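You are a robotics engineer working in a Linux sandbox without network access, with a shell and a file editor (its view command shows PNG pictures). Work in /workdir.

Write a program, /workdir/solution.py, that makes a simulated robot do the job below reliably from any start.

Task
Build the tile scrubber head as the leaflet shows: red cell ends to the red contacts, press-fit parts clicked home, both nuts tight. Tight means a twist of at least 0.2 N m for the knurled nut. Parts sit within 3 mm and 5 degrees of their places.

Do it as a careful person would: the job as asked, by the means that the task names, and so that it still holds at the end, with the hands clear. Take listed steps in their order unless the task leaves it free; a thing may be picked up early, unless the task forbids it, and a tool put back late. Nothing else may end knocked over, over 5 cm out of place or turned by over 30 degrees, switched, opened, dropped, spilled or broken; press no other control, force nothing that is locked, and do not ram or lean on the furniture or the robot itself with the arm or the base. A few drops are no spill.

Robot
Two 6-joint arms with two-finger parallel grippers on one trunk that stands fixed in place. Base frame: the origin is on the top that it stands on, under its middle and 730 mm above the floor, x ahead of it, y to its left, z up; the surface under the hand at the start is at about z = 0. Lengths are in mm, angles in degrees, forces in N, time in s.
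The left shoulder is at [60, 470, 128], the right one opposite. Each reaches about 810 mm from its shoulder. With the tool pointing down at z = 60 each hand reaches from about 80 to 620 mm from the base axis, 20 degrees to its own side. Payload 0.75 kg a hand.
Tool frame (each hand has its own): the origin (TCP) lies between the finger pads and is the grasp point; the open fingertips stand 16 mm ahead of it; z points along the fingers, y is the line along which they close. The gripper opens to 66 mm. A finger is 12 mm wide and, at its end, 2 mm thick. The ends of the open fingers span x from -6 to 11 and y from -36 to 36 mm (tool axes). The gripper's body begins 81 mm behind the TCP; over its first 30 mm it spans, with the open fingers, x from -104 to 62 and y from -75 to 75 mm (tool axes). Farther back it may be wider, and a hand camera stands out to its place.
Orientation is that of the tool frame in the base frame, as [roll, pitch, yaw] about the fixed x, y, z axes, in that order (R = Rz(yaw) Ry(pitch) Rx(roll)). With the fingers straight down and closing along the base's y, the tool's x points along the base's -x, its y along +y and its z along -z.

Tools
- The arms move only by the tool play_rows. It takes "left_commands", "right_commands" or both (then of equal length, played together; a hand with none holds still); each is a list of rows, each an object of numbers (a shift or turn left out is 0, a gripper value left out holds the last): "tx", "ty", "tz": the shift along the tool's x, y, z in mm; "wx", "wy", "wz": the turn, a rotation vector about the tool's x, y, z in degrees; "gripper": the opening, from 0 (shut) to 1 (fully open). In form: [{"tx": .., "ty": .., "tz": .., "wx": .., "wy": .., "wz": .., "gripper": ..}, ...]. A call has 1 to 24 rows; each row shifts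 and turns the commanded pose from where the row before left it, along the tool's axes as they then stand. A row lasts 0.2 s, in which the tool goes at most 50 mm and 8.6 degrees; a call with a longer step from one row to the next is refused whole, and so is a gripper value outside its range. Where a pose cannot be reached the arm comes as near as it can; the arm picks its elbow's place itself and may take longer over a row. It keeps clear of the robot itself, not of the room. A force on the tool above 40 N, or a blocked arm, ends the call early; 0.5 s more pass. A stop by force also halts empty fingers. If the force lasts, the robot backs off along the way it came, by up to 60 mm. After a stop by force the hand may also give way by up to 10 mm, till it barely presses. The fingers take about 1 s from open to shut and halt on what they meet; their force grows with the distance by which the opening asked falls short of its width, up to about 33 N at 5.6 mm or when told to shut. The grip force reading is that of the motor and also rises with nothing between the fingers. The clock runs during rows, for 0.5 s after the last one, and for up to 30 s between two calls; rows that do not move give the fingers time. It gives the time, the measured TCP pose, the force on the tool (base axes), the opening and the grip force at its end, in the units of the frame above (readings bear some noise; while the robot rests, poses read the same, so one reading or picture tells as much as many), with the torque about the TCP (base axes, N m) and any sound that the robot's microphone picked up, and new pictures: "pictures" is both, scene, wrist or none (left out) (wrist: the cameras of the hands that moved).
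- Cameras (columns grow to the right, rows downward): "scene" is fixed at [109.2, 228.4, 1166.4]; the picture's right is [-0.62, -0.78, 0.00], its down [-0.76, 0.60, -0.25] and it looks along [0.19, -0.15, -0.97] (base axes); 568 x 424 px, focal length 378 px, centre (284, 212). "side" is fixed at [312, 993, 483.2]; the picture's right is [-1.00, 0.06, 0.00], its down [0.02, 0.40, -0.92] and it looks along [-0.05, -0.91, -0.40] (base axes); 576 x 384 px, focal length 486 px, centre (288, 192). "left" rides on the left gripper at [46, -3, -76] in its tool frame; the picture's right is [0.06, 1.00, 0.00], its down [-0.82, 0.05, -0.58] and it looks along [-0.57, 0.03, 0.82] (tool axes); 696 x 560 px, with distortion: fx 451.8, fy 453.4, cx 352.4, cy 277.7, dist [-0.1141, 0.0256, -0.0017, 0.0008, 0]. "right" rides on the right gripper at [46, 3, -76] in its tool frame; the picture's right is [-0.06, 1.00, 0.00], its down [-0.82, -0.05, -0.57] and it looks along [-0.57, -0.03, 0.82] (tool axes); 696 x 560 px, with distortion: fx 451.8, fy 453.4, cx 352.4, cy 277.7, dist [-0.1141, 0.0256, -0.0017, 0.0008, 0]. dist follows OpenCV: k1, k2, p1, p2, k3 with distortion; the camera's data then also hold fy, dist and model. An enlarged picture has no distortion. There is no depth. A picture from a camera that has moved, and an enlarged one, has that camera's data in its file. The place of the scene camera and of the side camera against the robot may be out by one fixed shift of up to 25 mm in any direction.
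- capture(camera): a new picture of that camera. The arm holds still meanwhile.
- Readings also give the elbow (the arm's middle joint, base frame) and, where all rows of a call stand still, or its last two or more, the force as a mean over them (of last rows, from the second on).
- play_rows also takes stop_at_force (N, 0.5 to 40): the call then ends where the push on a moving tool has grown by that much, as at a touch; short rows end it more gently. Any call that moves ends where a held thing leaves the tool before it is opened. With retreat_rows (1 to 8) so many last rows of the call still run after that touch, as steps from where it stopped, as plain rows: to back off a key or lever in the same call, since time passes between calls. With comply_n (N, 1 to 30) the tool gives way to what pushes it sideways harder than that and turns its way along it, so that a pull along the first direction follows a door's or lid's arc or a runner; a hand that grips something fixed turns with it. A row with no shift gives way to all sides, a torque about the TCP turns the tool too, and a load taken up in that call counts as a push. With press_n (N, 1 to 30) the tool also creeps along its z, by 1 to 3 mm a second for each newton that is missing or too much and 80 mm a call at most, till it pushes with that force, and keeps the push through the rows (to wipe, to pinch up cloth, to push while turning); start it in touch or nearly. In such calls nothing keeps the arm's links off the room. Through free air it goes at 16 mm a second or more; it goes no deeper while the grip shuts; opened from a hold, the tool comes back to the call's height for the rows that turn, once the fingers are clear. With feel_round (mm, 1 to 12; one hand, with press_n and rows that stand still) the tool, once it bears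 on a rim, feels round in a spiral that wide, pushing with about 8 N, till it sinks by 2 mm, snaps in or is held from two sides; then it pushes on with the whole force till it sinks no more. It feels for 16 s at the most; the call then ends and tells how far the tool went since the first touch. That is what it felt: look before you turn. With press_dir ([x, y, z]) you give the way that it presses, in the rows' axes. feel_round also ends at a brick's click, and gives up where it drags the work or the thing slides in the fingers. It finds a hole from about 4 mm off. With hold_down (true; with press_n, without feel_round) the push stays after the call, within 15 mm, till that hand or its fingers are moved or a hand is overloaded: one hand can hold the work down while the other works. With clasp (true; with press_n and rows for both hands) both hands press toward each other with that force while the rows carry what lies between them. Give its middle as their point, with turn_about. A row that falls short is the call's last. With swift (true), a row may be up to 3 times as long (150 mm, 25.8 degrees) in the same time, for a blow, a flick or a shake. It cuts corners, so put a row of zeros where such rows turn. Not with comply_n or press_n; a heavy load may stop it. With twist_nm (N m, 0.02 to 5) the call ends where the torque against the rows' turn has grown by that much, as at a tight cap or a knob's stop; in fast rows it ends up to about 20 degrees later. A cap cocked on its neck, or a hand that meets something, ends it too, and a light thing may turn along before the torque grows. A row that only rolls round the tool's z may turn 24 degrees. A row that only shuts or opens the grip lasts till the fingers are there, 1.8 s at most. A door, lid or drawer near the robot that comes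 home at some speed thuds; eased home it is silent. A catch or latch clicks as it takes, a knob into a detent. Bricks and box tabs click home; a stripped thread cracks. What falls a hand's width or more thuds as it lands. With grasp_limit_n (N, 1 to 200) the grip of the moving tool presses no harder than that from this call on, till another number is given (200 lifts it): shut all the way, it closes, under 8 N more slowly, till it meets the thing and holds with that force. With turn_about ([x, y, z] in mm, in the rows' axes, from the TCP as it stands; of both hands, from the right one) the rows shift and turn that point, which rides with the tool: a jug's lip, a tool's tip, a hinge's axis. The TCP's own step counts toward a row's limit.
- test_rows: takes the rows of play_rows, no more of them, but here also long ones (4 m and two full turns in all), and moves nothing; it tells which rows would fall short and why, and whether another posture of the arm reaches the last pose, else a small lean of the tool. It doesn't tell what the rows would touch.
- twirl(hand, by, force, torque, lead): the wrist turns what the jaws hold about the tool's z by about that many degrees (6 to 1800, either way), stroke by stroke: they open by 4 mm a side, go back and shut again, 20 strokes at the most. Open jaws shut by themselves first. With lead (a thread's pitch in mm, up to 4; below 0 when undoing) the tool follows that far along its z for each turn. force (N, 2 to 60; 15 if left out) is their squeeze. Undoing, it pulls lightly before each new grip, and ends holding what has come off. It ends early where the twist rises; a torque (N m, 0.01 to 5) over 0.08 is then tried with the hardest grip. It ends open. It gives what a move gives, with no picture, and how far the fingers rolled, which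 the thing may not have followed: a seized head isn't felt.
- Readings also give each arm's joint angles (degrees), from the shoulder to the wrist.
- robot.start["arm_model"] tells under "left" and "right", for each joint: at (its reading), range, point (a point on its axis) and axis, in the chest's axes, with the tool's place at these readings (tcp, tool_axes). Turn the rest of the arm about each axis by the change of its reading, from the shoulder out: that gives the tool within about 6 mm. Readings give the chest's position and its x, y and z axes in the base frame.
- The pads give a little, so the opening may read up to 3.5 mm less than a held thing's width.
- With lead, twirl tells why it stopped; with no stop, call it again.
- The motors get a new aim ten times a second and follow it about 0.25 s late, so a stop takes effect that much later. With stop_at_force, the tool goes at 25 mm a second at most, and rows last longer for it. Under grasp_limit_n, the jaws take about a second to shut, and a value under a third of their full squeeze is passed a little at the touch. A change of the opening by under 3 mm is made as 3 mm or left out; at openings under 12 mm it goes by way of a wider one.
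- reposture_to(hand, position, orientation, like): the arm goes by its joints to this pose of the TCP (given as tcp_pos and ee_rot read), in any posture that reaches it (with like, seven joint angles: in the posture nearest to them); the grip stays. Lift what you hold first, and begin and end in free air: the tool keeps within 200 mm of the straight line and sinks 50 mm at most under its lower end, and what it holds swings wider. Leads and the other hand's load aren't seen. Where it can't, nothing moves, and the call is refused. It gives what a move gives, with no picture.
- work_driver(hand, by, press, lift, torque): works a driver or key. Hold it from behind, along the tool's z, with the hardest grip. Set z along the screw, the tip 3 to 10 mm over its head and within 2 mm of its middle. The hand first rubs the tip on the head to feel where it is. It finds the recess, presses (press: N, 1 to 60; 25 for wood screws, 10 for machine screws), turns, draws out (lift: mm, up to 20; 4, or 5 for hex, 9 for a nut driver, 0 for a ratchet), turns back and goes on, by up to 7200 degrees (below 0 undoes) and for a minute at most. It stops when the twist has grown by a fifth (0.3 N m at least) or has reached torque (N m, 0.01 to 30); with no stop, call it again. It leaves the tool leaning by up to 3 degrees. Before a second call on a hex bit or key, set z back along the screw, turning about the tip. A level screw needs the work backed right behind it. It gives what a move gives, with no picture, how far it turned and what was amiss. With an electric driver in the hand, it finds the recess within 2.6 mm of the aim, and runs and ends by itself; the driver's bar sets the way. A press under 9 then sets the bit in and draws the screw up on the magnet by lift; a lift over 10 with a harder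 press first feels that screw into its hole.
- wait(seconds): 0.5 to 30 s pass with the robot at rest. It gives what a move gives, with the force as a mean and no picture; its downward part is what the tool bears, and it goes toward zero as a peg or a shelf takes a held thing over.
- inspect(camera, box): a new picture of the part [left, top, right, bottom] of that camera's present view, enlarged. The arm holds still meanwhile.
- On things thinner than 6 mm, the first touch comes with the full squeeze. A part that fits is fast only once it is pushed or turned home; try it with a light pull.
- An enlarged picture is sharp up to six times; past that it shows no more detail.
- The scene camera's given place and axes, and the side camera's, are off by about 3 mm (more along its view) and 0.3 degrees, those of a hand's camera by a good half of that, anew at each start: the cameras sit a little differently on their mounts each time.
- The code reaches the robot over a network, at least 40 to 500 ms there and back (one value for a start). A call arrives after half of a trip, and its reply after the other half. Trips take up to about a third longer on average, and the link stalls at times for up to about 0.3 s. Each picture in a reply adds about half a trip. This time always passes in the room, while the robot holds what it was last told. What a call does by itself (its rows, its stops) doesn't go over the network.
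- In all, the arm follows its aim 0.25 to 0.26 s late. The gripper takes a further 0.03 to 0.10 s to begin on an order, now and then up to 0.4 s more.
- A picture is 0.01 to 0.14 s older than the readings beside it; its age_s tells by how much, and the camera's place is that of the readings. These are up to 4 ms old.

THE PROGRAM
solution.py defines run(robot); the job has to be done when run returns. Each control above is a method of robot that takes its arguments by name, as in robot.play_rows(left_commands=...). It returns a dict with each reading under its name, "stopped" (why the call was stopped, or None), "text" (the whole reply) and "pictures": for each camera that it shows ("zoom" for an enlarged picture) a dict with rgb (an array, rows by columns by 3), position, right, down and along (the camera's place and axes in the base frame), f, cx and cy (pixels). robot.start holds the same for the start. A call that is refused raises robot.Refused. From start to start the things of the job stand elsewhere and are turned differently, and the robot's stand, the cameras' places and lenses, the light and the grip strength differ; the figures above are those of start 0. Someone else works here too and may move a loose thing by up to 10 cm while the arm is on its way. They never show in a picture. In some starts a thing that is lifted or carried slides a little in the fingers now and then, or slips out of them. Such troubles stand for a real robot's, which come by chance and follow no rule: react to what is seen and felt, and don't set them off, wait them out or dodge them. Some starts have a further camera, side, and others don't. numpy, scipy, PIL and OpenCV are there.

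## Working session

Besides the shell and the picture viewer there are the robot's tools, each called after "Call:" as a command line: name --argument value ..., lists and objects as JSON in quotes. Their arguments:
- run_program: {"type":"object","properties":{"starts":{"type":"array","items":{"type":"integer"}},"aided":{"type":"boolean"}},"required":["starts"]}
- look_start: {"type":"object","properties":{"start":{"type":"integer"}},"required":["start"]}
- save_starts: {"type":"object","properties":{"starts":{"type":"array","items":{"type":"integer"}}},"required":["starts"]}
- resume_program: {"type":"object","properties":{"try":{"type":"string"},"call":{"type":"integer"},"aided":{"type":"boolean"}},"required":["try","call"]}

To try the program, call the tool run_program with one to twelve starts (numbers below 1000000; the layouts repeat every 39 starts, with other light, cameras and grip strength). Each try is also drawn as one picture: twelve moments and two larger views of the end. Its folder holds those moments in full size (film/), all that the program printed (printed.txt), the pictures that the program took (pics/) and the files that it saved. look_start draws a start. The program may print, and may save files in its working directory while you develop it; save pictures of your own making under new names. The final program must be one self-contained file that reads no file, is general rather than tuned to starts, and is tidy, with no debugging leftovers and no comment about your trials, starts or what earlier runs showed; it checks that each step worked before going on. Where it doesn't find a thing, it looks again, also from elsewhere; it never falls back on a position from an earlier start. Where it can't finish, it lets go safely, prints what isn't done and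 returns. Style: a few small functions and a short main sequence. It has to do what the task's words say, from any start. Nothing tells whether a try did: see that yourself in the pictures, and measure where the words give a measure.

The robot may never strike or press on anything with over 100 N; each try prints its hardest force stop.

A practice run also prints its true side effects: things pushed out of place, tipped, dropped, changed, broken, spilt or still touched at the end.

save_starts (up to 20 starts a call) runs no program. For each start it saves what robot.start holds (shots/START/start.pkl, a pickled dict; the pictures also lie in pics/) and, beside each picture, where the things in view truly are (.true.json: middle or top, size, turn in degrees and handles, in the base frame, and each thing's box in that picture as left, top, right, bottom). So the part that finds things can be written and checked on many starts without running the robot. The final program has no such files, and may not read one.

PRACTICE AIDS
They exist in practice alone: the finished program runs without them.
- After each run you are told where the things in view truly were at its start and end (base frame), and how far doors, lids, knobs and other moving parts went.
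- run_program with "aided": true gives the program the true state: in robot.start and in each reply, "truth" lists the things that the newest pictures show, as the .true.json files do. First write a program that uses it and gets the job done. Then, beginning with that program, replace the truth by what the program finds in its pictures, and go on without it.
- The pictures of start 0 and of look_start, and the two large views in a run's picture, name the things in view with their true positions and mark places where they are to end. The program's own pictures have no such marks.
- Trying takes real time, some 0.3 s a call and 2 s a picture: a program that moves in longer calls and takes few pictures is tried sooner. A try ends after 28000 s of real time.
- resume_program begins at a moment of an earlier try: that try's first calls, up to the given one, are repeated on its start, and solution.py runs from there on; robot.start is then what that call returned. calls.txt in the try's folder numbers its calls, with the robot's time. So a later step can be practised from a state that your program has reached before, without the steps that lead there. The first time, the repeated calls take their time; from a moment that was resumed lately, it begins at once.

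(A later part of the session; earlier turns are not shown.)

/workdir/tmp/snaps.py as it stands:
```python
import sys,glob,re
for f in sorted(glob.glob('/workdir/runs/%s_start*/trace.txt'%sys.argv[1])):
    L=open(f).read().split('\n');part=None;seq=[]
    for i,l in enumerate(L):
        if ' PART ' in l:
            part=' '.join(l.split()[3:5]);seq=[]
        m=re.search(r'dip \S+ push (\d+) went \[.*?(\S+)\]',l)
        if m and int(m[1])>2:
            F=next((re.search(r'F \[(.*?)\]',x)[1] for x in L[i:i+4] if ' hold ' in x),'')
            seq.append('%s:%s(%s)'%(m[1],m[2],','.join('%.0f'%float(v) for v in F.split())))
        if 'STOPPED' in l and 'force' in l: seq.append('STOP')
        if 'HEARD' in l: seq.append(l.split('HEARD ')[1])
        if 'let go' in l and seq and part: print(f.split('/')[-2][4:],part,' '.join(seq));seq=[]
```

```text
truly, at the start (base frame, mm): sole plate middle [278.0, 387.0, 29.0], turned 104.0 degrees; idler gear middle [498.0, 339.0, 25.0], turned 23.0 degrees; drive gear middle [374.0, 184.0, 42.0], turned 129.0 degrees; driving disc middle [325.0, -210.0, 25.0], turned -90.0 degrees; brush ring middle [475.0, -210.0, 32.0], turned -90.0 degrees; idler gear middle [433.0, 442.0, 25.0], turned -135.0 degrees; drive gear middle [458.0, 263.0, 42.0], turned -90.0 degrees; driving disc middle [340.0, -350.0, 25.0], turned -117.0 degrees; brush ring middle [502.0, -406.0, 32.0], turned -91.0 degrees; motor middle [494.0, 395.0, 31.0], turned -115.0 degrees; pinion middle [517.0, 446.0, 25.0], turned -24.0 degrees; control module middle [525.0, -65.0, 30.0], turned -90.0 degrees; fuse middle [525.0, 75.0, 30.0], turned -90.0 degrees; battery cell middle [272.0, 65.0, 30.0], turned -90.0 degrees; knurled nut middle [267.0, 174.0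, 24.0], turned -106.0 degrees; brush lock middle [496.0, 172.0, 25.0], turned 94.0 degrees
truly, at the end (base frame, mm): sole plate middle [394.0, 5.0, 86.0], turned -90.0 degrees; idler gear middle [394.0, 24.0, 67.0], turned 61.0 degrees; drive gear middle [394.0, 66.0, 84.0], turned 144.0 degrees; driving disc middle [393.0, 66.0, 91.0], turned 166.0 degrees; brush ring middle [392.0, 65.0, 102.0], turned 78.0 degrees; idler gear middle [394.0, -12.0, 67.0], turned -62.0 degrees; drive gear middle [393.0, -54.0, 84.0], turned 19.0 degrees; driving disc middle [393.0, -53.0, 91.0], turned 144.0 degrees; brush ring middle [392.0, -53.0, 102.0], turned -77.0 degrees; motor middle [421.0, 24.0, 46.0], turned 154.0 degrees; pinion middle [421.0, 24.0, 66.0], turned 23.0 degrees; control module middle [438.0, -49.0, 58.0], turned -90.0 degrees; fuse middle [438.0, 84.0, 57.0], turned -89.0 degrees; battery cell middle [351.0, 61.0, 56.0], turned -89.0 degrees; knurled nut middle [338.0, 6.0, 87.0], turned 120.0 degrees; brush lock middle [394.0, 66.0, 107.0], turned -115.0 degrees
Setback: stopped in row 3 (right hand): the force on the tool passed its limit at 40 N (the readings are from after the stop); the commanded pose is now the measured one
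Setback: the part has swung in the fingers
Setback: the part slipped out of the fingers
Setback: the part is not where it was seen
Setback: the part does not go home
Setback: the part did not stay in its seat
All parts are fitted and both nuts are tight.

start 12: the program ran to its end; ended at 1554 s after 535 calls; force stops 2, the hardest at 40 N; side effects: none; picture: runs/014_start12/film.png
truly, at the start (base frame, mm): sole plate middle [257.0, 244.0, 29.0], turned 6.0 degrees; idler gear middle [488.0, 296.0, 25.0], turned -153.0 degrees; drive gear middle [458.0, 130.0, 42.0], turned -90.0 degrees; driving disc middle [325.0, -260.0, 25.0], turned -90.0 degrees; brush ring middle [475.0, -260.0, 32.0], turned -90.0 degrees; idler gear middle [443.0, 387.0, 25.0], turned 77.0 degrees; drive gear middle [457.0, 224.0, 42.0], turned -91.0 degrees; driving disc middle [298.0, -406.0, 25.0], turned 127.0 degrees; brush ring middle [495.0, -428.0, 32.0], turned 157.0 degrees; motor middle [524.0, 386.0, 31.0], turned -14.0 degrees; pinion middle [548.0, 314.0, 25.0], turned 115.0 degrees; control module middle [539.0, -102.0, 30.0], turned -106.0 degrees; fuse middle [529.0, -20.0, 24.0], turned -113.0 degrees; battery cell middle [272.0, 15.0, 30.0], turned -90.0 degrees; knurled nut middle [160.0, 92.0, 7.0], turned 97.0 degrees; brush lock middle [532.0, 135.0, 25.0], turned -90.0 degrees
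truly, at the end (base frame, mm): sole plate middle [393.0, -45.0, 86.0], turned -90.0 degrees; idler gear middle [394.0, -28.0, 67.0], turned -172.0 degrees; drive gear middle [394.0, 14.0, 84.0], turned 152.0 degrees; driving disc middle [394.0, 14.0, 91.0], turned 45.0 degrees; brush ring middle [394.0, 14.0, 102.0], turned 29.0 degrees; idler gear middle [394.0, -63.0, 67.0], turned 171.0 degrees; drive gear middle [394.0, -105.0, 84.0], turned 66.0 degrees; driving disc middle [393.0, -105.0, 91.0], turned -69.0 degrees; brush ring middle [392.0, -105.0, 102.0], turned -177.0 degrees; motor middle [421.0, -28.0, 46.0], turned -48.0 degrees; pinion middle [421.0, -28.0, 66.0], turned 65.0 degrees; control module middle [438.0, -101.0, 57.0], turned -90.0 degrees; fuse middle [438.0, 32.0, 57.0], turned 90.0 degrees; battery cell middle [351.0, 9.0, 56.0], turned -90.0 degrees; knurled nut middle [450.0, -46.0, 87.0], turned -43.0 degrees; brush lock middle [394.0, 14.0, 107.0], turned -92.0 degrees
Setback: the part slipped out of the fingers
Setback: stopped in row 4 (left hand): the force on the tool passed its limit at 40 N (the readings are from after the stop); the commanded pose is now the measured one
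Setback: there is no way to set the part down as it is held
Setback: the part has swung in the fingers
Setback: the part does not go home
Setback: the part does not go home
All parts are fitted and both nuts are tight.

start 13: the program did not end by itself; ended at 15 s after 15 calls; force stops 0; side effects: none; picture: runs/014_start13/film.png
truly, at the start (base frame, mm): sole plate middle [285.0, 260.0, 29.0], turned -90.0 degrees; idler gear middle [405.0, 290.0, 25.0], turned -90.0 degrees; drive gear middle [408.0, 130.0, 42.0], turned -90.0 degrees; driving disc middle [195.0, -261.0, 25.0], turned 18.0 degrees; brush ring middle [425.0, -260.0, 32.0], turned -90.0 degrees; idler gear middle [486.0, 350.0, 25.0], turned 102.0 degrees; drive gear middle [408.0, 213.0, 42.0], turned -90.0 degrees; driving disc middle [252.0, -430.0, 25.0], turned -31.0 degrees; brush ring middle [433.0, -504.0, 30.0], turned 73.0 degrees; motor middle [435.0, 362.0, 31.0], turned 135.0 degrees; pinion middle [453.0, 414.0, 8.0], turned -142.0 degrees; control module middle [475.0, -115.0, 30.0], turned -90.0 degrees; fuse middle [489.0, 86.0, 24.0], turned 75.0 degrees; battery cell middle [222.0, 15.0, 30.0], turned -90.0 degrees; knurled nut middle [215.0, 92.0, 24.0], turned -90.0 degrees; brush lock middle [482.0, 135.0, 25.0], turned -90.0 degrees
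truly, at the end (base frame, mm): sole plate middle [285.0, 260.0, 29.0], turned -90.0 degrees; idler gear middle [405.0, 290.0, 25.0], turned -90.0 degrees; drive gear middle [408.0, 130.0, 42.0], turned -90.0 degrees; driving disc middle [195.0, -261.0, 25.0], turned 18.0 degrees; brush ring middle [425.0, -260.0, 32.0], turned -90.0 degrees; idler gear middle [486.0, 350.0, 25.0], turned 102.0 degrees; drive gear middle [408.0, 213.0, 42.0], turned -90.0 degrees; driving disc middle [252.0, -430.0, 25.0], turned -31.0 degrees; brush ring middle [433.0, -504.0, 30.0], turned 73.0 degrees; motor middle [435.0, 362.0, 31.0], turned 135.0 degrees; pinion middle [453.0, 414.0, 8.0], turned -142.0 degrees; control module middle [475.0, -115.0, 30.0], turned -90.0 degrees; fuse middle [489.0, 86.0, 24.0], turned 75.0 degrees; battery cell middle [222.0, 15.0, 30.0], turned -90.0 degrees; knurled nut middle [215.0, 92.0, 24.0], turned -90.0 degrees; brush lock middle [482.0, 135.0, 25.0], turned -90.0 degrees

start 14: the program ran to its end; ended at 1415 s after 530 calls; force stops 12, the hardest at 40 N; side effects: sc nut is still touched; picture: runs/014_start14/film.png
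truly, at the start (base frame, mm): sole plate middle [335.0, 310.0, 29.0], turned -90.0 degrees; idler gear middle [547.0, 349.0, 25.0], turned 112.0 degrees; drive gear middle [458.0, 180.0, 42.0], turned -90.0 degrees; driving disc middle [325.0, -210.0, 25.0], turned -90.0 degrees; brush ring middle [475.0, -210.0, 32.0], turned -90.0 degrees; idler gear middle [533.0, 465.0, 17.0], turned -145.0 degrees; drive gear middle [458.0, 263.0, 42.0], turned -90.0 degrees; driving disc middle [297.0, -345.0, 25.0], turned 81.0 degrees; brush ring middle [508.0, -409.0, 32.0], turned -76.0 degrees; motor middle [469.0, 406.0, 31.0], turned -158.0 degrees; pinion middle [439.0, 450.0, 25.0], turned -89.0 degrees; control module middle [538.0, -96.0, 30.0], turned -76.0 degrees; fuse middle [530.0, 24.0, 24.0], turned 132.0 degrees; battery cell middle [272.0, 65.0, 30.0], turned -90.0 degrees; knurled nut middle [193.0, -30.0, 7.0], turned 176.0 degrees; brush lock middle [532.0, 185.0, 25.0], turned -90.0 degrees
truly, at the end (base frame, mm): sole plate middle [392.0, 8.0, 100.0], turned 90.0 degrees; idler gear middle [395.0, 26.0, 79.0], turned 160.0 degrees; drive gear middle [392.0, 69.0, 95.0], turned 179.0 degrees; driving disc middle [325.0, -210.0, 25.0], turned -90.0 degrees; brush ring middle [475.0, -210.0, 32.0], turned -90.0 degrees; idler gear middle [394.0, -10.0, 80.0], turned 88.0 degrees; drive gear middle [392.0, -51.0, 99.0], turned -17.0 degrees; driving disc middle [297.0, -345.0, 25.0], turned 81.0 degrees; brush ring middle [508.0, -409.0, 32.0], turned -76.0 degrees; motor middle [424.0, 25.0, 62.0], turned -56.0 degrees; pinion middle [421.0, 26.0, 83.0], turned 64.0 degrees; control module middle [439.0, -48.0, 78.0], turned -90.0 degrees;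 fuse middle [440.0, 86.0, 74.0], turned 89.0 degrees; battery cell middle [354.0, 62.0, 62.0], turned -90.0 degrees; knurled nut middle [336.0, 8.0, 93.0], turned -120.0 degrees; brush lock middle [532.0, 185.0, 25.0], turned -90.0 degrees
Setback: the left hand does not see the housing
Setback: the left hand does not see the housing
Setback: the part has moved
Setback: the part has swung in the fingers
Setback: the part is not where it was seen
Setback: stopped in row 18 (left hand): the force on the tool passed its limit at 40 N (the readings are from after the stop); the commanded pose is now the measured one
Setback: the nut is not on its stud
Setback: stopped in row 10 (left hand): the force on the tool passed its limit at 40 N (the readings are from after the stop); the commanded pose is now the measured one
Setback: stopped in row 10 (left hand): the force on the tool passed its limit at 40 N (the readings are from after the stop); the commanded pose is now the measured one
Setback: stopped in row 7 (left hand): the force on the tool passed its limit at 40 N (the readings are from after the stop); the commanded pose is now the measured one
Setback: stopped in row 7 (left hand): the force on the tool passed its limit at 40 N (the readings are from after the stop); the commanded pose is now the measured one
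Setback: stopped in row 10 (left hand): the force on the tool passed its limit at 40 N (the readings are from after the stop); the commanded pose is now the measured one
Setback: stopped in row 10 (left hand): the force on the tool passed its limit at 40 N (the readings are from after the stop); the commanded pose is now the measured one
Setback: stopped in row 9 (left hand): the force on the tool passed its limit at 40 N (the readings are from after the stop); the commanded pose is now the measured one
Setback: stopped in row 11 (left hand): the force on the tool passed its limit at 40 N (the readings are from after the stop); the commanded pose is now the measured one
Setback: stopped in row 9 (left hand): the force on the tool passed its limit at 40 N (the readings are from after the stop); the commanded pose is now the measured one
Setback: stopped in row 10 (left hand): the force on the tool passed its limit at 40 N (the readings are from after the stop); the commanded pose is now the measured one
Not done: knurled nut, driving disc, driving disc, brush ring, brush ring, brush lock, brush lock

start 15: the program ran to its end; ended at 24 s after 68 calls; force stops 0; side effects: none; picture: runs/014_start15/film.png
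truly, at the start (base frame, mm): sole plate middle [295.0, 301.0, 29.0], turned 179.0 degrees; idler gear middle [455.0, 340.0, 25.0], turned -90.0 degrees; drive gear middle [458.0, 180.0, 42.0], turned -90.0 degrees; driving disc middle [325.0, -210.0, 25.0], turned -90.0 degrees; brush ring middle [475.0, -210.0, 32.0], turned -90.0 degrees; idler gear middle [409.0, 463.0, 19.0], turned -13.0 degrees; drive gear middle [458.0, 263.0, 42.0], turned -90.0 degrees; driving disc middle [229.0, -370.0, 24.0], turned -52.0 degrees; brush ring middle [514.0, -383.0, 32.0], turned -54.0 degrees; motor middle [338.0, 435.0, 31.0], turned -85.0 degrees; pinion middle [561.0, 473.0, 8.0], turned -18.0 degrees; control module middle [525.0, -65.0, 30.0], turned -90.0 degrees; fuse middle [533.0, 34.0, 24.0], turned 100.0 degrees; battery cell middle [272.0, 65.0, 30.0], turned -90.0 degrees; knurled nut middle [320.0, 164.0, 24.0], turned -151.0 degrees; brush lock middle [532.0, 185.0, 25.0], turned -90.0 degrees
truly, at the end (base frame, mm): sole plate middle [295.0, 301.0, 29.0], turned 179.0 degrees; idler gear middle [455.0, 340.0, 25.0], turned -90.0 degrees; drive gear middle [458.0, 180.0, 42.0], turned -90.0 degrees; driving disc middle [325.0, -210.0, 25.0], turned -90.0 degrees; brush ring middle [475.0, -210.0, 32.0], turned -90.0 degrees; idler gear middle [409.0, 463.0, 19.0], turned -13.0 degrees; drive gear middle [458.0, 263.0, 42.0], turned -90.0 degrees; driving disc middle [229.0, -370.0, 24.0], turned -52.0 degrees; brush ring middle [514.0, -383.0, 32.0], turned -54.0 degrees; motor middle [338.0, 435.0, 31.0], turned -85.0 degrees; pinion middle [561.0, 473.0, 8.0], turned -18.0 degrees; control module middle [525.0, -65.0, 30.0], turned -90.0 degrees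; fuse middle [533.0, 34.0, 24.0], turned 100.0 degrees; battery cell middle [272.0, 65.0, 30.0], turned -90.0 degrees; knurled nut middle [320.0, 164.0, 24.0], turned -151.0 degrees; brush lock middle [532.0, 185.0, 25.0], turned -90.0 degrees
Setback: the housing is not to be seen
Setback: the housing is not to be seen
Setback: OpenCV(4.12.0) /io/opencv/modules/calib3d/src/undistort.dispatch.cpp:347: error: (-215:Assertion failed) CV_IS_MAT(_src) && CV_IS_MAT(_dst) && (_src->rows == 1 || _src->cols == 1) && (_dst->rows == 1 || _dst->cols == 1) && _src->cols + _src->rows - 1 == _dst->rows + _dst->cols - 1 && (CV_MAT_TYPE(_src->type) == CV_32FC2 || CV_MAT_TYPE(_src->type) == CV_64FC2) && (CV_MAT_TYPE(_dst->type) == CV_32FC2 || CV_MAT_TYPE(_dst->type) == CV_64FC2) in function 'cvUndistortPointsInternal'

Setback: the housing is not to be seen
Setback: the housing is not to be seen
Setback: the housing is not to be seen
Not done: the whole job

start 16: the program ran to its end; ended at 986 s after 381 calls; force stops 9, the hardest at 40 N; side effects: sc nut is still touched; picture: runs/014_start16/film.png
truly, at the start (base frame, mm): sole plate middle [323.0, 395.0, 29.0], turned 97.0 degrees; idler gear middle [455.0, 340.0, 25.0], turned -90.0 degrees; drive gear middle [457.0, 196.0, 42.0], turned -6.0 degrees; driving disc middle [282.0, -236.0, 25.0], turned -140.0 degrees; brush ring middle [475.0, -210.0, 32.0], turned -90.0 degrees; idler gear middle [553.0, 452.0, 25.0], turned -89.0 degrees; drive gear middle [458.0, 263.0, 42.0], turned -90.0 degrees; driving disc middle [279.0, -392.0, 25.0], turned -2.0 degrees; brush ring middle [532.0, -414.0, 32.0], turned -140.0 degrees; motor middle [525.0, 340.0, 40.0], turned -90.0 degrees; pinion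 middle [502.0, 406.0, 25.0], turned -69.0 degrees; control module middle [537.0, 9.0, 30.0], turned 100.0 degrees; fuse middle [341.0, 163.0, 24.0], turned -122.0 degrees; battery cell middle [272.0, 65.0, 30.0], turned -90.0 degrees; knurled nut middle [265.0, 142.0, 24.0], turned -90.0 degrees; brush lock middle [532.0, 185.0, 25.0], turned -90.0 degrees
truly, at the end (base frame, mm): sole plate middle [394.0, 5.0, 89.0], turned -90.0 degrees; idler gear middle [394.0, 22.0, 69.0], turned -62.0 degrees; drive gear middle [394.0, 64.0, 86.0], turned -12.0 degrees; driving disc middle [282.0, -236.0, 25.0], turned -140.0 degrees; brush ring middle [475.0, -210.0, 32.0], turned -90.0 degrees; idler gear middle [394.0, -14.0, 69.0], turned -129.0 degrees; drive gear middle [394.0, -56.0, 86.0], turned 14.0 degrees; driving disc middle [279.0, -392.0, 25.0], turned -2.0 degrees; brush ring middle [532.0, -414.0, 32.0], turned -140.0 degrees; motor middle [421.0, 22.0, 49.0], turned 89.0 degrees; pinion middle [421.0, 22.0, 69.0], turned 19.0 degrees; control module middle [438.0, -50.0, 61.0], turned 90.0 degrees; fuse middle [438.0, 82.0, 61.0], turned 89.0 degrees; battery cell middle [351.0, 59.0, 57.0], turned -90.0 degrees; knurled nut middle [337.0, 4.0, 87.0], turned 149.0 degrees; brush lock middle [532.0, 185.0, 25.0], turned -90.0 degrees
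Setback: the part did not stay in its seat
Setback: stopped in row 23 (right hand): the held thing left the tool; the commanded pose is now the measured one
Setback: stopped in row 1 (left hand): the force on the tool passed its limit at 40 N (the readings are from after the stop); the commanded pose is now the measured one
Setback: the nut is not on its stud
Setback: stopped in row 6 (right hand): the force on the tool passed its limit at 40 N (the readings are from after the stop); the commanded pose is now the measured one
Setback: stopped in row 7 (right hand): the force on the tool passed its limit at 40 N (the readings are from after the stop); the commanded pose is now the measured one
Setback: stopped in row 9 (right hand): the force on the tool passed its limit at 40 N (the readings are from after the stop); the commanded pose is now the measured one
Setback: stopped in row 8 (right hand): the force on the tool passed its limit at 40 N (the readings are from after the stop); the commanded pose is now the measured one
Setback: stopped in row 1 (right hand): the force on the tool passed its limit at 40 N (the readings are from after the stop); the commanded pose is now the measured one
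Setback: stopped in row 9 (right hand): the force on the tool passed its limit at 40 N (the readings are from after the stop); the commanded pose is now the measured one
Setback: stopped in row 7 (right hand): the force on the tool passed its limit at 40 N (the readings are from after the stop); the commanded pose is now the measured one
Setback: stopped in row 10 (right hand): the force on the tool passed its limit at 40 N (the readings are from after the stop); the commanded pose is now the measured one
Not done: knurled nut, driving disc, driving disc, brush ring, brush ring, brush lock, brush lock

start 17: the program ran to its end; ended at 1636 s after 534 calls; force stops 17, the hardest at 48 N; side effects: sc nut is still touched; picture: runs/014_start17/film.png
truly, at the start (base frame, mm): sole plate middle [298.0, 317.0, 29.0], turned -79.0 degrees; idler gear middle [483.0, 338.0, 25.0], turned -155.0 degrees; drive gear middle [458.0, 180.0, 42.0], turned -90.0 degrees; driving disc middle [325.0, -210.0, 25.0], turned -90.0 degrees; brush ring middle [475.0, -210.0, 32.0], turned -90.0 degrees; idler gear middle [443.0, 436.0, 25.0], turned -174.0 degrees; drive gear middle [458.0, 263.0, 42.0], turned -90.0 degrees; driving disc middle [246.0, -385.0, 25.0], turned 174.0 degrees; brush ring middle [463.0, -406.0, 32.0], turned 113.0 degrees; motor middle [557.0, 329.0, 31.0], turned 35.0 degrees; pinion middle [556.0, 375.0, 25.0], turned -124.0 degrees; control module middle [525.0, -65.0, 30.0], turned -90.0 degrees; fuse middle [538.0, 41.0, 24.0], turned -121.0 degrees; battery cell middle [272.0, 65.0, 30.0], turned -90.0 degrees; knurled nut middle [224.0, -31.0, 12.0], turned 94.0 degrees; brush lock middle [532.0, 185.0, 25.0], turned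 -90.0 degrees
truly, at the end (base frame, mm): sole plate middle [393.0, 6.0, 89.0], turned 90.0 degrees; idler gear middle [393.0, 24.0, 69.0], turned 43.0 degrees; drive gear middle [392.0, 66.0, 86.0], turned -138.0 degrees; driving disc middle [325.0, -210.0, 25.0], turned -90.0 degrees; brush ring middle [475.0, -210.0, 32.0], turned -90.0 degrees; idler gear middle [393.0, -12.0, 69.0], turned 134.0 degrees; drive gear middle [393.0, -54.0, 86.0], turned 93.0 degrees; driving disc middle [246.0, -385.0, 25.0], turned 174.0 degrees; brush ring middle [463.0, -406.0, 32.0], turned 113.0 degrees; motor middle [421.0, 24.0, 48.0], turned 149.0 degrees; pinion middle [420.0, 24.0, 69.0], turned 84.0 degrees; control module middle [437.0, -49.0, 60.0], turned -90.0 degrees; fuse middle [437.0, 84.0, 60.0], turned 90.0 degrees; battery cell middle [350.0, 61.0, 57.0], turned -90.0 degrees; knurled nut middle [336.0, 6.0, 87.0], turned -120.0 degrees; brush lock middle [532.0, 185.0, 25.0], turned -90.0 degrees
stop); the commanded pose is now the measured one
Setback: the part has swung in the fingers
Setback: the part has swung in the fingers
Setback: the part has moved
Setback: stopped in row 10 (left hand): the force on the tool passed its limit at 47 N (the readings are from after the stop); the commanded pose is now the measured one
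Setback: stopped in row 18 (left hand): the force on the tool passed its limit at 48 N (the readings are from after the stop); the commanded pose is now the measured one
Setback: the nut is not on its stud
Setback: stopped in row 9 (left hand): the force on the tool passed its limit at 40 N (the readings are from after the stop); the commanded pose is now the measured one
Setback: stopped in row 10 (left hand): the force on the tool passed its limit at 40 N (the readings are from after the stop); the commanded pose is now the measured one
Setback: stopped in row 9 (left hand): the force on the tool passed its limit at 40 N (the readings are from after the stop); the commanded pose is now the measured one
Setback: stopped in row 10 (left hand): the force on the tool passed its limit at 40 N (the readings are from after the stop); the commanded pose is now the measured one
Setback: stopped in row 7 (left hand): the force on the tool passed its limit at 40 N (the readings are from after the stop); the commanded pose is now the measured one
Setback: stopped in row 9 (left hand): the force on the tool passed its limit at 40 N (the readings are from after the stop); the commanded pose is now the measured one
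Setback: stopped in row 12 (left hand): the force on the tool passed its limit at 40 N (the readings are from after the stop); the commanded pose is now the measured one
Setback: stopped in row 9 (left hand): the force on the tool passed its limit at 40 N (the readings are from after the stop); the commanded pose is now the measured one
Setback: stopped in row 3 (left hand): the force on the tool passed its limit at 40 N (the readings are from after the stop); the commanded pose is now the measured one
Setback: stopped in row 8 (left hand): the force on the tool passed its limit at 40 N (the readings are from after the stop); the commanded pose is now the measured one
Setback: stopped in row 9 (left hand): the force on the tool passed its limit at 40 N (the readings are from after the stop); the commanded pose is now the measured one
Not done: knurled nut, driving disc, driving disc, brush ring, brush ring, brush lock, brush lock

start 18: the program ran to its end; ended at 824 s after 308 calls; force stops 13, the hardest at 40 N; side effects: sc nut is still touched; picture: runs/014_start18/film.png
truly, at the start (base frame, mm): sole plate middle [274.0, 363.0, 29.0], turned 44.0 degrees; idler gear middle [495.0, 463.0, 18.0], turned -65.0 degrees; drive gear middle [460.0, 190.0, 42.0], turned -163.0 degrees; driving disc middle [339.0, -227.0, 25.0], turned 7.0 degrees; brush ring middle [475.0, -210.0, 32.0], turned -90.0 degrees; idler gear middle [455.0, 408.0, 25.0], turned -90.0 degrees; drive gear middle [458.0, 263.0, 42.0], turned -90.0 degrees; driving disc middle [317.0, -376.0, 25.0], turned -106.0 degrees; brush ring middle [501.0, -391.0, 32.0], turned -54.0 degrees; motor middle [554.0, 357.0, 31.0], turned -11.0 degrees; pinion middle [543.0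, 432.0, 25.0], turned -69.0 degrees; control module middle [525.0, -65.0, 30.0], turned -90.0 degrees; fuse middle [529.0, 36.0, 24.0], turned -145.0 degrees; battery cell middle [272.0, 65.0, 30.0], turned -90.0 degrees; knurled nut middle [265.0, 142.0, 24.0], turned -90.0 degrees; brush lock middle [532.0, 185.0, 25.0], turned -90.0 degrees
truly, at the end (base frame, mm): sole plate middle [394.0, 4.0, 87.0], turned -89.0 degrees; idler gear middle [394.0, -14.0, 67.0], turned 103.0 degrees; drive gear middle [394.0, 64.0, 84.0], turned 70.0 degrees; driving disc middle [339.0, -227.0, 25.0], turned 7.0 degrees; brush ring middle [475.0, -210.0, 32.0], turned -90.0 degrees; idler gear middle [394.0, 22.0, 67.0], turned 133.0 degrees; drive gear middle [394.0, -56.0, 84.0], turned 43.0 degrees; driving disc middle [317.0, -376.0, 25.0], turned -106.0 degrees; brush ring middle [501.0, -391.0, 32.0], turned -54.0 degrees; motor middle [421.0, 22.0, 47.0], turned 172.0 degrees; pinion middle [421.0, 22.0, 68.0], turned 158.0 degrees; fuse middle [438.0, 83.0, 57.0], turned 90.0 degrees; battery cell middle [351.0, 59.0, 57.0], turned -90.0 degrees; knurled nut middle [338.0, 4.0, 88.0], turned 30.0 degrees; brush lock middle [532.0, 185.0, 25.0], turned -90.0 degrees; battery cell middle [351.0, -51.0, 57.0], turned -90.0 degrees
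Setback: the nut is not on its stud
Setback: stopped in row 9 (right hand): the force on the tool passed its limit at 40 N (the readings are from after the stop); the commanded pose is now the measured one
Setback: stopped in row 10 (right hand): the force on the tool passed its limit at 40 N (the readings are from after the stop); the commanded pose is now the measured one
Setback: stopped in row 10 (right hand): the force on the tool passed its limit at 40 N (the readings are from after the stop); the commanded pose is now the measured one
Setback: stopped in row 9 (right hand): the force on the tool passed its limit at 40 N (the readings are from after the stop); the commanded pose is now the measured one
Setback: stopped in row 9 (right hand): the force on the tool passed its limit at 40 N (the readings are from after the stop); the commanded pose is now the measured one
Setback: stopped in row 11 (right hand): the force on the tool passed its limit at 40 N (the readings are from after the stop); the commanded pose is now the measured one
Setback: stopped in row 11 (right hand): the force on the tool passed its limit at 40 N (the readings are from after the stop); the commanded pose is now the measured one
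Setback: stopped in row 10 (right hand): the force on the tool passed its limit at 40 N (the readings are from after the stop); the commanded pose is now the measured one
Setback: stopped in row 10 (right hand): the force on the tool passed its limit at 40 N (the readings are from after the stop); the commanded pose is now the measured one
Setback: stopped in row 8 (right hand): the force on the tool passed its limit at 40 N (the readings are from after the stop); the commanded pose is now the measured one
Setback: stopped in row 9 (right hand): the force on the tool passed its limit at 40 N (the readings are from after the stop); the commanded pose is now the measured one
Not done: knurled nut, knurled nut, driving disc, driving disc, brush ring, brush ring, brush lock, brush lock

start 19: the program ran to its end; ended at 1503 s after 472 calls; force stops 0; side effects: none; picture: runs/014_start19/film.png
truly, at the start (base frame, mm): sole plate middle [254.0, 245.0, 29.0], turned 1.0 degrees; idler gear middle [548.0, 464.0, 18.0], turned -64.0 degrees; drive gear middle [458.0, 180.0, 42.0], turned -90.0 degrees; driving disc middle [325.0, -210.0, 25.0], turned -90.0 degrees; brush ring middle [475.0, -210.0, 32.0], turned -90.0 degrees; idler gear middle [455.0, 408.0, 25.0], turned -90.0 degrees; drive gear middle [458.0, 263.0, 42.0], turned -90.0 degrees; driving disc middle [304.0, -356.0, 25.0], turned 147.0 degrees; brush ring middle [571.0, -360.0, 30.0], turned -144.0 degrees; motor middle [462.0, 323.0, 31.0], turned 143.0 degrees; pinion middle [498.0, 425.0, 25.0], turned -2.0 degrees; control module middle [525.0, -65.0, 30.0], turned -90.0 degrees; fuse middle [530.0, 115.0, 24.0], turned -80.0 degrees; battery cell middle [272.0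, 65.0, 30.0], turned -90.0 degrees; knurled nut middle [542.0, 19.0, 24.0], turned -27.0 degrees; brush lock middle [532.0, 185.0, 25.0], turned -90.0 degrees
truly, at the end (base frame, mm): sole plate middle [393.0, 6.0, 86.0], turned -90.0 degrees; idler gear middle [394.0, -12.0, 67.0], turned 149.0 degrees; drive gear middle [394.0, 66.0, 84.0], turned 95.0 degrees; driving disc middle [394.0, 66.0, 91.0], turned 107.0 degrees; brush ring middle [394.0, 66.0, 102.0], turned 78.0 degrees; idler gear middle [394.0, 24.0, 67.0], turned -33.0 degrees; drive gear middle [394.0, -54.0, 84.0], turned 14.0 degrees; driving disc middle [394.0, -54.0, 91.0], turned 177.0 degrees; brush ring middle [394.0, -54.0, 102.0], turned 139.0 degrees; motor middle [421.0, 24.0, 46.0], turned 168.0 degrees; pinion middle [421.0, 24.0, 66.0], turned 170.0 degrees; control module middle [438.0, -50.0, 58.0], turned -90.0 degrees; fuse middle [438.0, 84.0, 57.0], turned -90.0 degrees; battery cell middle [351.0, 61.0, 56.0], turned -90.0 degrees; knurled nut middle [450.0, 6.0, 87.0], turned -39.0 degrees; brush lock middle [394.0, 66.0, 107.0], turned -73.0 degrees
Setback: the part did not stay in its seat
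All parts are fitted and both nuts are tight.
```

```bash
cd /workdir; for s in 18 8; do echo == $s; awk '/PART 11/{p=1} p' runs/014_start$s/trace.txt | grep -v register | sed -n '/let go/,$p' | cut -c1-170 | head -26; done
```

```text
== 18
 250  654.4   let go 32 w31.6
 250  654.4   SEEN s0.70 e56 [ 0.4 -0.9 -2.5  0.3  0.8  0. ]
 252  663.3   SEEN s0.71 e60 [ 0.5  0.4 -2.9  0.3 -0.5  0. ]
 253  665.3   stroke from [-0.5  1.7 13.3] to [-0.3  1.2 -5.6] [0.  0.  0.2]
 254  667.2   stroke from [-0.3  1.2 -5.6] to [-0.6  0.  -1.1] [-0.6 -0.2  0.1]
 255  672.9   roll 300 [24.   0.   0.7] J6 -149.2 tip [-56.3   0.5  70.8] w24.4 M [-0.36, -0.07, 0.07] F [-6.6, 11.0, 0.9] 9.8
 256  676.8   roll -300 [24 36] J6 149.6 tip [-57.5   0.4  69. ] w36.5 M [-0.28, -0.3, -0.01] F [-8.8, 14.1, -2.5] 0.1
 256  676.8   SEEN s0.70 e66 [ 0.7  0.3 -3.2 -0.1 -0.7  0. ]
 257  681.5   roll 300 [24.  0.  0.] J6 -149.6 tip [-56.3   0.4  67.9] w24.4 M [-0.13, 0.11, 0.01] F [-0.7, 4.2, 0.7] 10.3
 258  685.4   roll -300 [24 36] J6 149.5 tip [-58.2  -0.2  67.1] w36.5 M [0.3, 0.27, -0.04] F [3.6, -5.9, 3.5] 0.0
 258  685.4   SEEN s0.68 e64 [ 0.7  0.2 -4.  -0.4 -0.4 -0. ]
 259  690.1   roll 300 [24.  0.  0.] J6 -149.5 tip [-56.6   1.1  66.3] w24.4 M [-0.46, -0.15, 0.04] F [-8.0, 14.2, -0.6] 10.1
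 260  694.0   roll -300 [24 36] J6 149.4 tip [-57.7   1.2  65.8] w35.4 M [-0.23, -0.15, -0.01] F [-9.4, 15.4, -3.7] 0.0
 260  694.0   SEEN s0.70 e65 [ 0.8  0.3 -4.6 -0.  -0.5 -0. ]
 261  698.7   roll 300 [24.  0.  0.] J6 -149.5 tip [-56.7   0.9  64.9] w24.4 M [-0.11, -0.03, 0.01] F [4.2, -6.9, 5.0] 9.7
 262  702.6   roll -300 [24 36] J6 149.6 tip [-58.5   0.9  63.7] w35.4 M [-0.27, -0.26, -0.02] F [-9.4, 15.0, -5.9] 0.1
 262  702.6   SEEN s0.68 e62 [ 0.8 -0.1 -5.1  0.1  0.3  0. ]
 263  707.4   roll 300 [24.  0.  0.] J6 -149.6 tip [-56.1   1.   63.4] w24.4 M [-0.19, -0.14, 0.12] F [-2.3, 3.2, 0.4] 10.0
 264  711.3   roll -300 [24 36] J6 149.5 tip [-58.3   0.6  63.9] w35.4 M [-0.05, -0.13, -0.01] F [-4.9, 7.6, -1.7] 0.0
 264  711.3   SEEN s0.70 e64 [ 0.8  0.2 -6.  -0.4 -0.5  0. ]
 265  713.4   roll 87 [24 36] J6 63.6 tip [-58.3   0.1  63.6] w35.4 M [0.15, 0.21, 0.01] F [5.5, -10.9, 3.2] 0.0
 266  719.9   roll 126 [6. 0. 0.] J6 -62.4 tip [-54.7   2.5  63.6] w23.8 M [0.4, -0.08, 0.1] F [-1.8, 5.6, 0.4] 33.4
 267  722.4   roll -126 [24 36] J6 62.9 tip [-57.3  -1.1  64.7] w36.0 M [0.39, 0.15, -0.08] F [8.4, -13.6, 5.6] 0.1
 267  722.4   SEEN s0.69 e67 [ 0.6  1.  -7.4 -0.7  1.1  0. ]
 268  728.1   roll 126 [6. 0. 0.] J6 -62.5 tip [-54.9   1.4  63.9] w24.1 M [0.36, 0.37, 0.04] F [4.3, -4.9, 1.0] 32.9
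 269  730.6   roll -126 [24 36] J6 62.8 tip [-58.1  -0.3  64.1] w36.0 M [0.36, 0.12, -0.07] F [5.5, -9.9, 4.4] 0.0
== 8
 251  745.6   let go 32 w31.6
 251  745.6   SEEN s0.73 e65 [ 0.6 -0.1 -2.3  0.4 -0.1 -0. ]
 253  757.6   SEEN s0.75 e71 [ 0.1 -0.4 -2.7  0.   0.5 -0. ]
 254  760.1   stroke from [ 1.3 -0.9 11.6] to [ 0.8 -0.8 -0.8] [-0.  -0.1  0. ]
 255  765.4   roll 300 [24.  0.  1.] J6 149.9 tip [-56.2   0.7  70.9] w25.2 M [-0.31, 0.11, 0.09] F [5.6, 8.6, 6.4] 9.5
 256  769.6   roll -300 [24 36] J6 -149.8 tip [-57.9  -0.4  68.5] w36.0 M [-0.11, 0.19, -0.02] F [0.3, -0.3, 1.3] 0.0
 256  769.6   SEEN s0.73 e71 [-0.3 -0.8 -3.3 -0.1  0.1 -0. ]
 257  774.8   roll 300 [24.  0.  0.] J6 149.3 tip [-56.3  -1.   68. ] w24.4 M [-0.25, 0.23, 0.01] F [10.1, 13.5, 6.7] 9.9
 258  779.0   roll -300 [24 36] J6 -149.9 tip [-57.   -1.2  68.2] w36.4 M [-0.35, 0.11, -0.02] F [0.6, 1.5, 1.9] 0.1
 258  779.0   SEEN s0.73 e73 [-0.2 -0.9 -4.  -0.  -0.1  0. ]
 259  784.0   roll 300 [24.  0.  0.] J6 149.3 tip [-56.   -2.1  66.7] w24.4 M [0.29, -0.2, 0.0] F [-3.5, -6.5, -0.8] 9.9
 260  788.1   roll -300 [24 36] J6 -150.0 tip [-57.4  -0.8  68.2] w35.6 M [-0.35, 0.08, 0.02] F [1.9, 3.1, 1.8] 0.1
 260  788.1   SEEN s0.73 e68 [-0.2 -0.7 -4.8 -0.3 -0.1 -0. ]
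 261  793.3   roll 300 [24.  0.  0.] J6 149.1 tip [-56.3  -1.   67.1] w24.4 M [0.3, -0.24, 0.02] F [-3.8, -7.1, 0.3] 9.6
 262  797.8   roll -300 [24 36] J6 -149.9 tip [-57.1  -0.3  66.1] w36.4 M [-0.33, 0.14, -0.02] F [6.8, 10.5, 5.0] 0.3
 262  797.8   SEEN s0.75 e71 [-0.3 -1.  -5.8 -0.2  0.   0. ]
 263  800.2   roll 87 [24 36] J6 -63.9 tip [-57.5  -0.8  66.4] w36.4 M [0.14, -0.16, -0.02] F [-5.2, -8.2, -2.2] 0.1
 264  805.8   roll 126 [6. 0. 0.] J6 62.5 tip [-55.6  -0.8  66.1] w24.0 M [0.06, 0.17, 0.04] F [8.2, 10.6, 3.1] 32.9
 265  808.5   roll -126 [24 36] J6 -62.8 tip [-57.8  -1.1  66.7] w36.0 M [-0.17, 0.03, -0.02] F [-1.6, -3.3, 0.1] 0.0
 265  808.5   SEEN s0.61 e49 [ 0.4  0.6 -4.  -0.5  1.9 -0. ]
 266  811.2   roll -87 [24 36] J6 -150.0 tip [-57.5   0.1  65.7] w36.0 M [0.14, -0.19, -0.01] F [-3.1, -5.8, -1.7] 0.0
 267  815.8   roll 300 [24.  0.  0.] J6 149.3 tip [-55.9  -0.8  65.4] w24.4 M [-0.04, 0.19, 0.01] F [-2.2, -6.8, -0.4] 9.9
 268  820.0   roll -300 [24 36] J6 -149.9 tip [-57.5  -0.9  65.7] w36.4 M [0.25, -0.26, -0.02] F [-10.2, -16.0, -5.9] 0.1
 268  820.0   SEEN s0.73 e69 [-0.2 -1.  -6.7 -0.6 -0.3  0. ]
 269  822.4   roll 87 [24 36] J6 -63.7 tip [-57.3  -0.3  66. ] w36.4 M [-0.06, 0.06, 0.03] F [4.5, 5.4, 1.9] 0.2
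 270  828.0   roll 126 [6. 0. 0.] J6 62.6 tip [-55.3  -0.7  65.1] w24.0 M [0.25, 0.04, 0.08] F [3.1, 2.6, -0.4] 33.0
```

```bash
cd /workdir; ls runs/014_start13; cat runs/014_start13/printed.txt | tail -5 | cut -c1-300; tail -3 runs/014_start13/calls.txt | cut -c1-200; grep -h TRIAL -A1 runs/014_start*/trace.txt | grep -E "HEARD|stopped" | wc -l; grep -c TRIAL runs/014_start*/trace.txt; python3 tmp/snaps.py 014 | grep -E "motor|idler|drive" | cut -c1-150 | head -40
```

```text
calls.txt
film
film.png
pics
printed.txt
scene_15.png
solution.py
13 13.3 s inspect
14 14.0 s inspect
15 14.6 s inspect
17
runs/014_start10/trace.txt:10
runs/014_start11/trace.txt:10
runs/014_start12/trace.txt:10
runs/014_start14/trace.txt:8
runs/014_start15/trace.txt:0
runs/014_start16/trace.txt:10
runs/014_start17/trace.txt:10
runs/014_start18/trace.txt:10
runs/014_start19/trace.txt:10
runs/014_start7/trace.txt:0
runs/014_start8/trace.txt:10
start10 2 motor 20:-0.3() 27:-0.2() STOP
start10 5 idler 12:-0.2() 20:-0.1() STOP
start10 8 drive 12:-0.2() 20:-0.1() 27:-0.3(-5,9,20)
start11 2 motor thud
start11 2 motor 20:-0.2() 32:-0.3(13,20,26)
start11 5 idler STOP
start11 8 drive 12:-0.1() 27:0.(-2,1,28)
start12 2 motor 12:-0.1() 20:-0.3() 27:-0.2() STOP
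start12 5 idler 12:-0.2() 20:-0.()
start12 8 drive 12:-0.() 20:-0.1() 27:-0.1(4,-5,24)
start14 2 motor 12:-0.4() snap 20:-1.1(10,-12,16)
start14 5 idler 12:-0.1() STOP
start14 8 drive 12:0.1() 27:-0.2(3,-5,31)
start16 2 motor 12:-0.() 20:-0.1() 32:-0.1(9,-12,31)
start16 5 idler 12:0.2() 20:0.1()
start16 8 drive 12:0.1()
start17 2 motor 27:-0.7()
start17 5 idler STOP
start17 8 drive 12:-2.1()
start18 2 motor 12:-0.1() 27:-0.2()
start18 5 idler 12:-0.2() 20:-0.2()
start18 8 drive 20:-0.1() STOP
start19 2 motor 12:-0.() 20:-0.1() 27:-0.2()
start19 5 idler 12:-1.7() 20:-0.1()
start19 8 drive 20:0.1() 27:-0.2(-3,4,24)
start8 2 motor 12:-0.3() 20:-0.2() 27:-0.2() 32:-0.3(13,-18,26)
start8 5 idler 12:-0.2() 20:-0.1() STOP
start8 8 drive 20:-0.1() 27:-2.1(16,-20,29)
```

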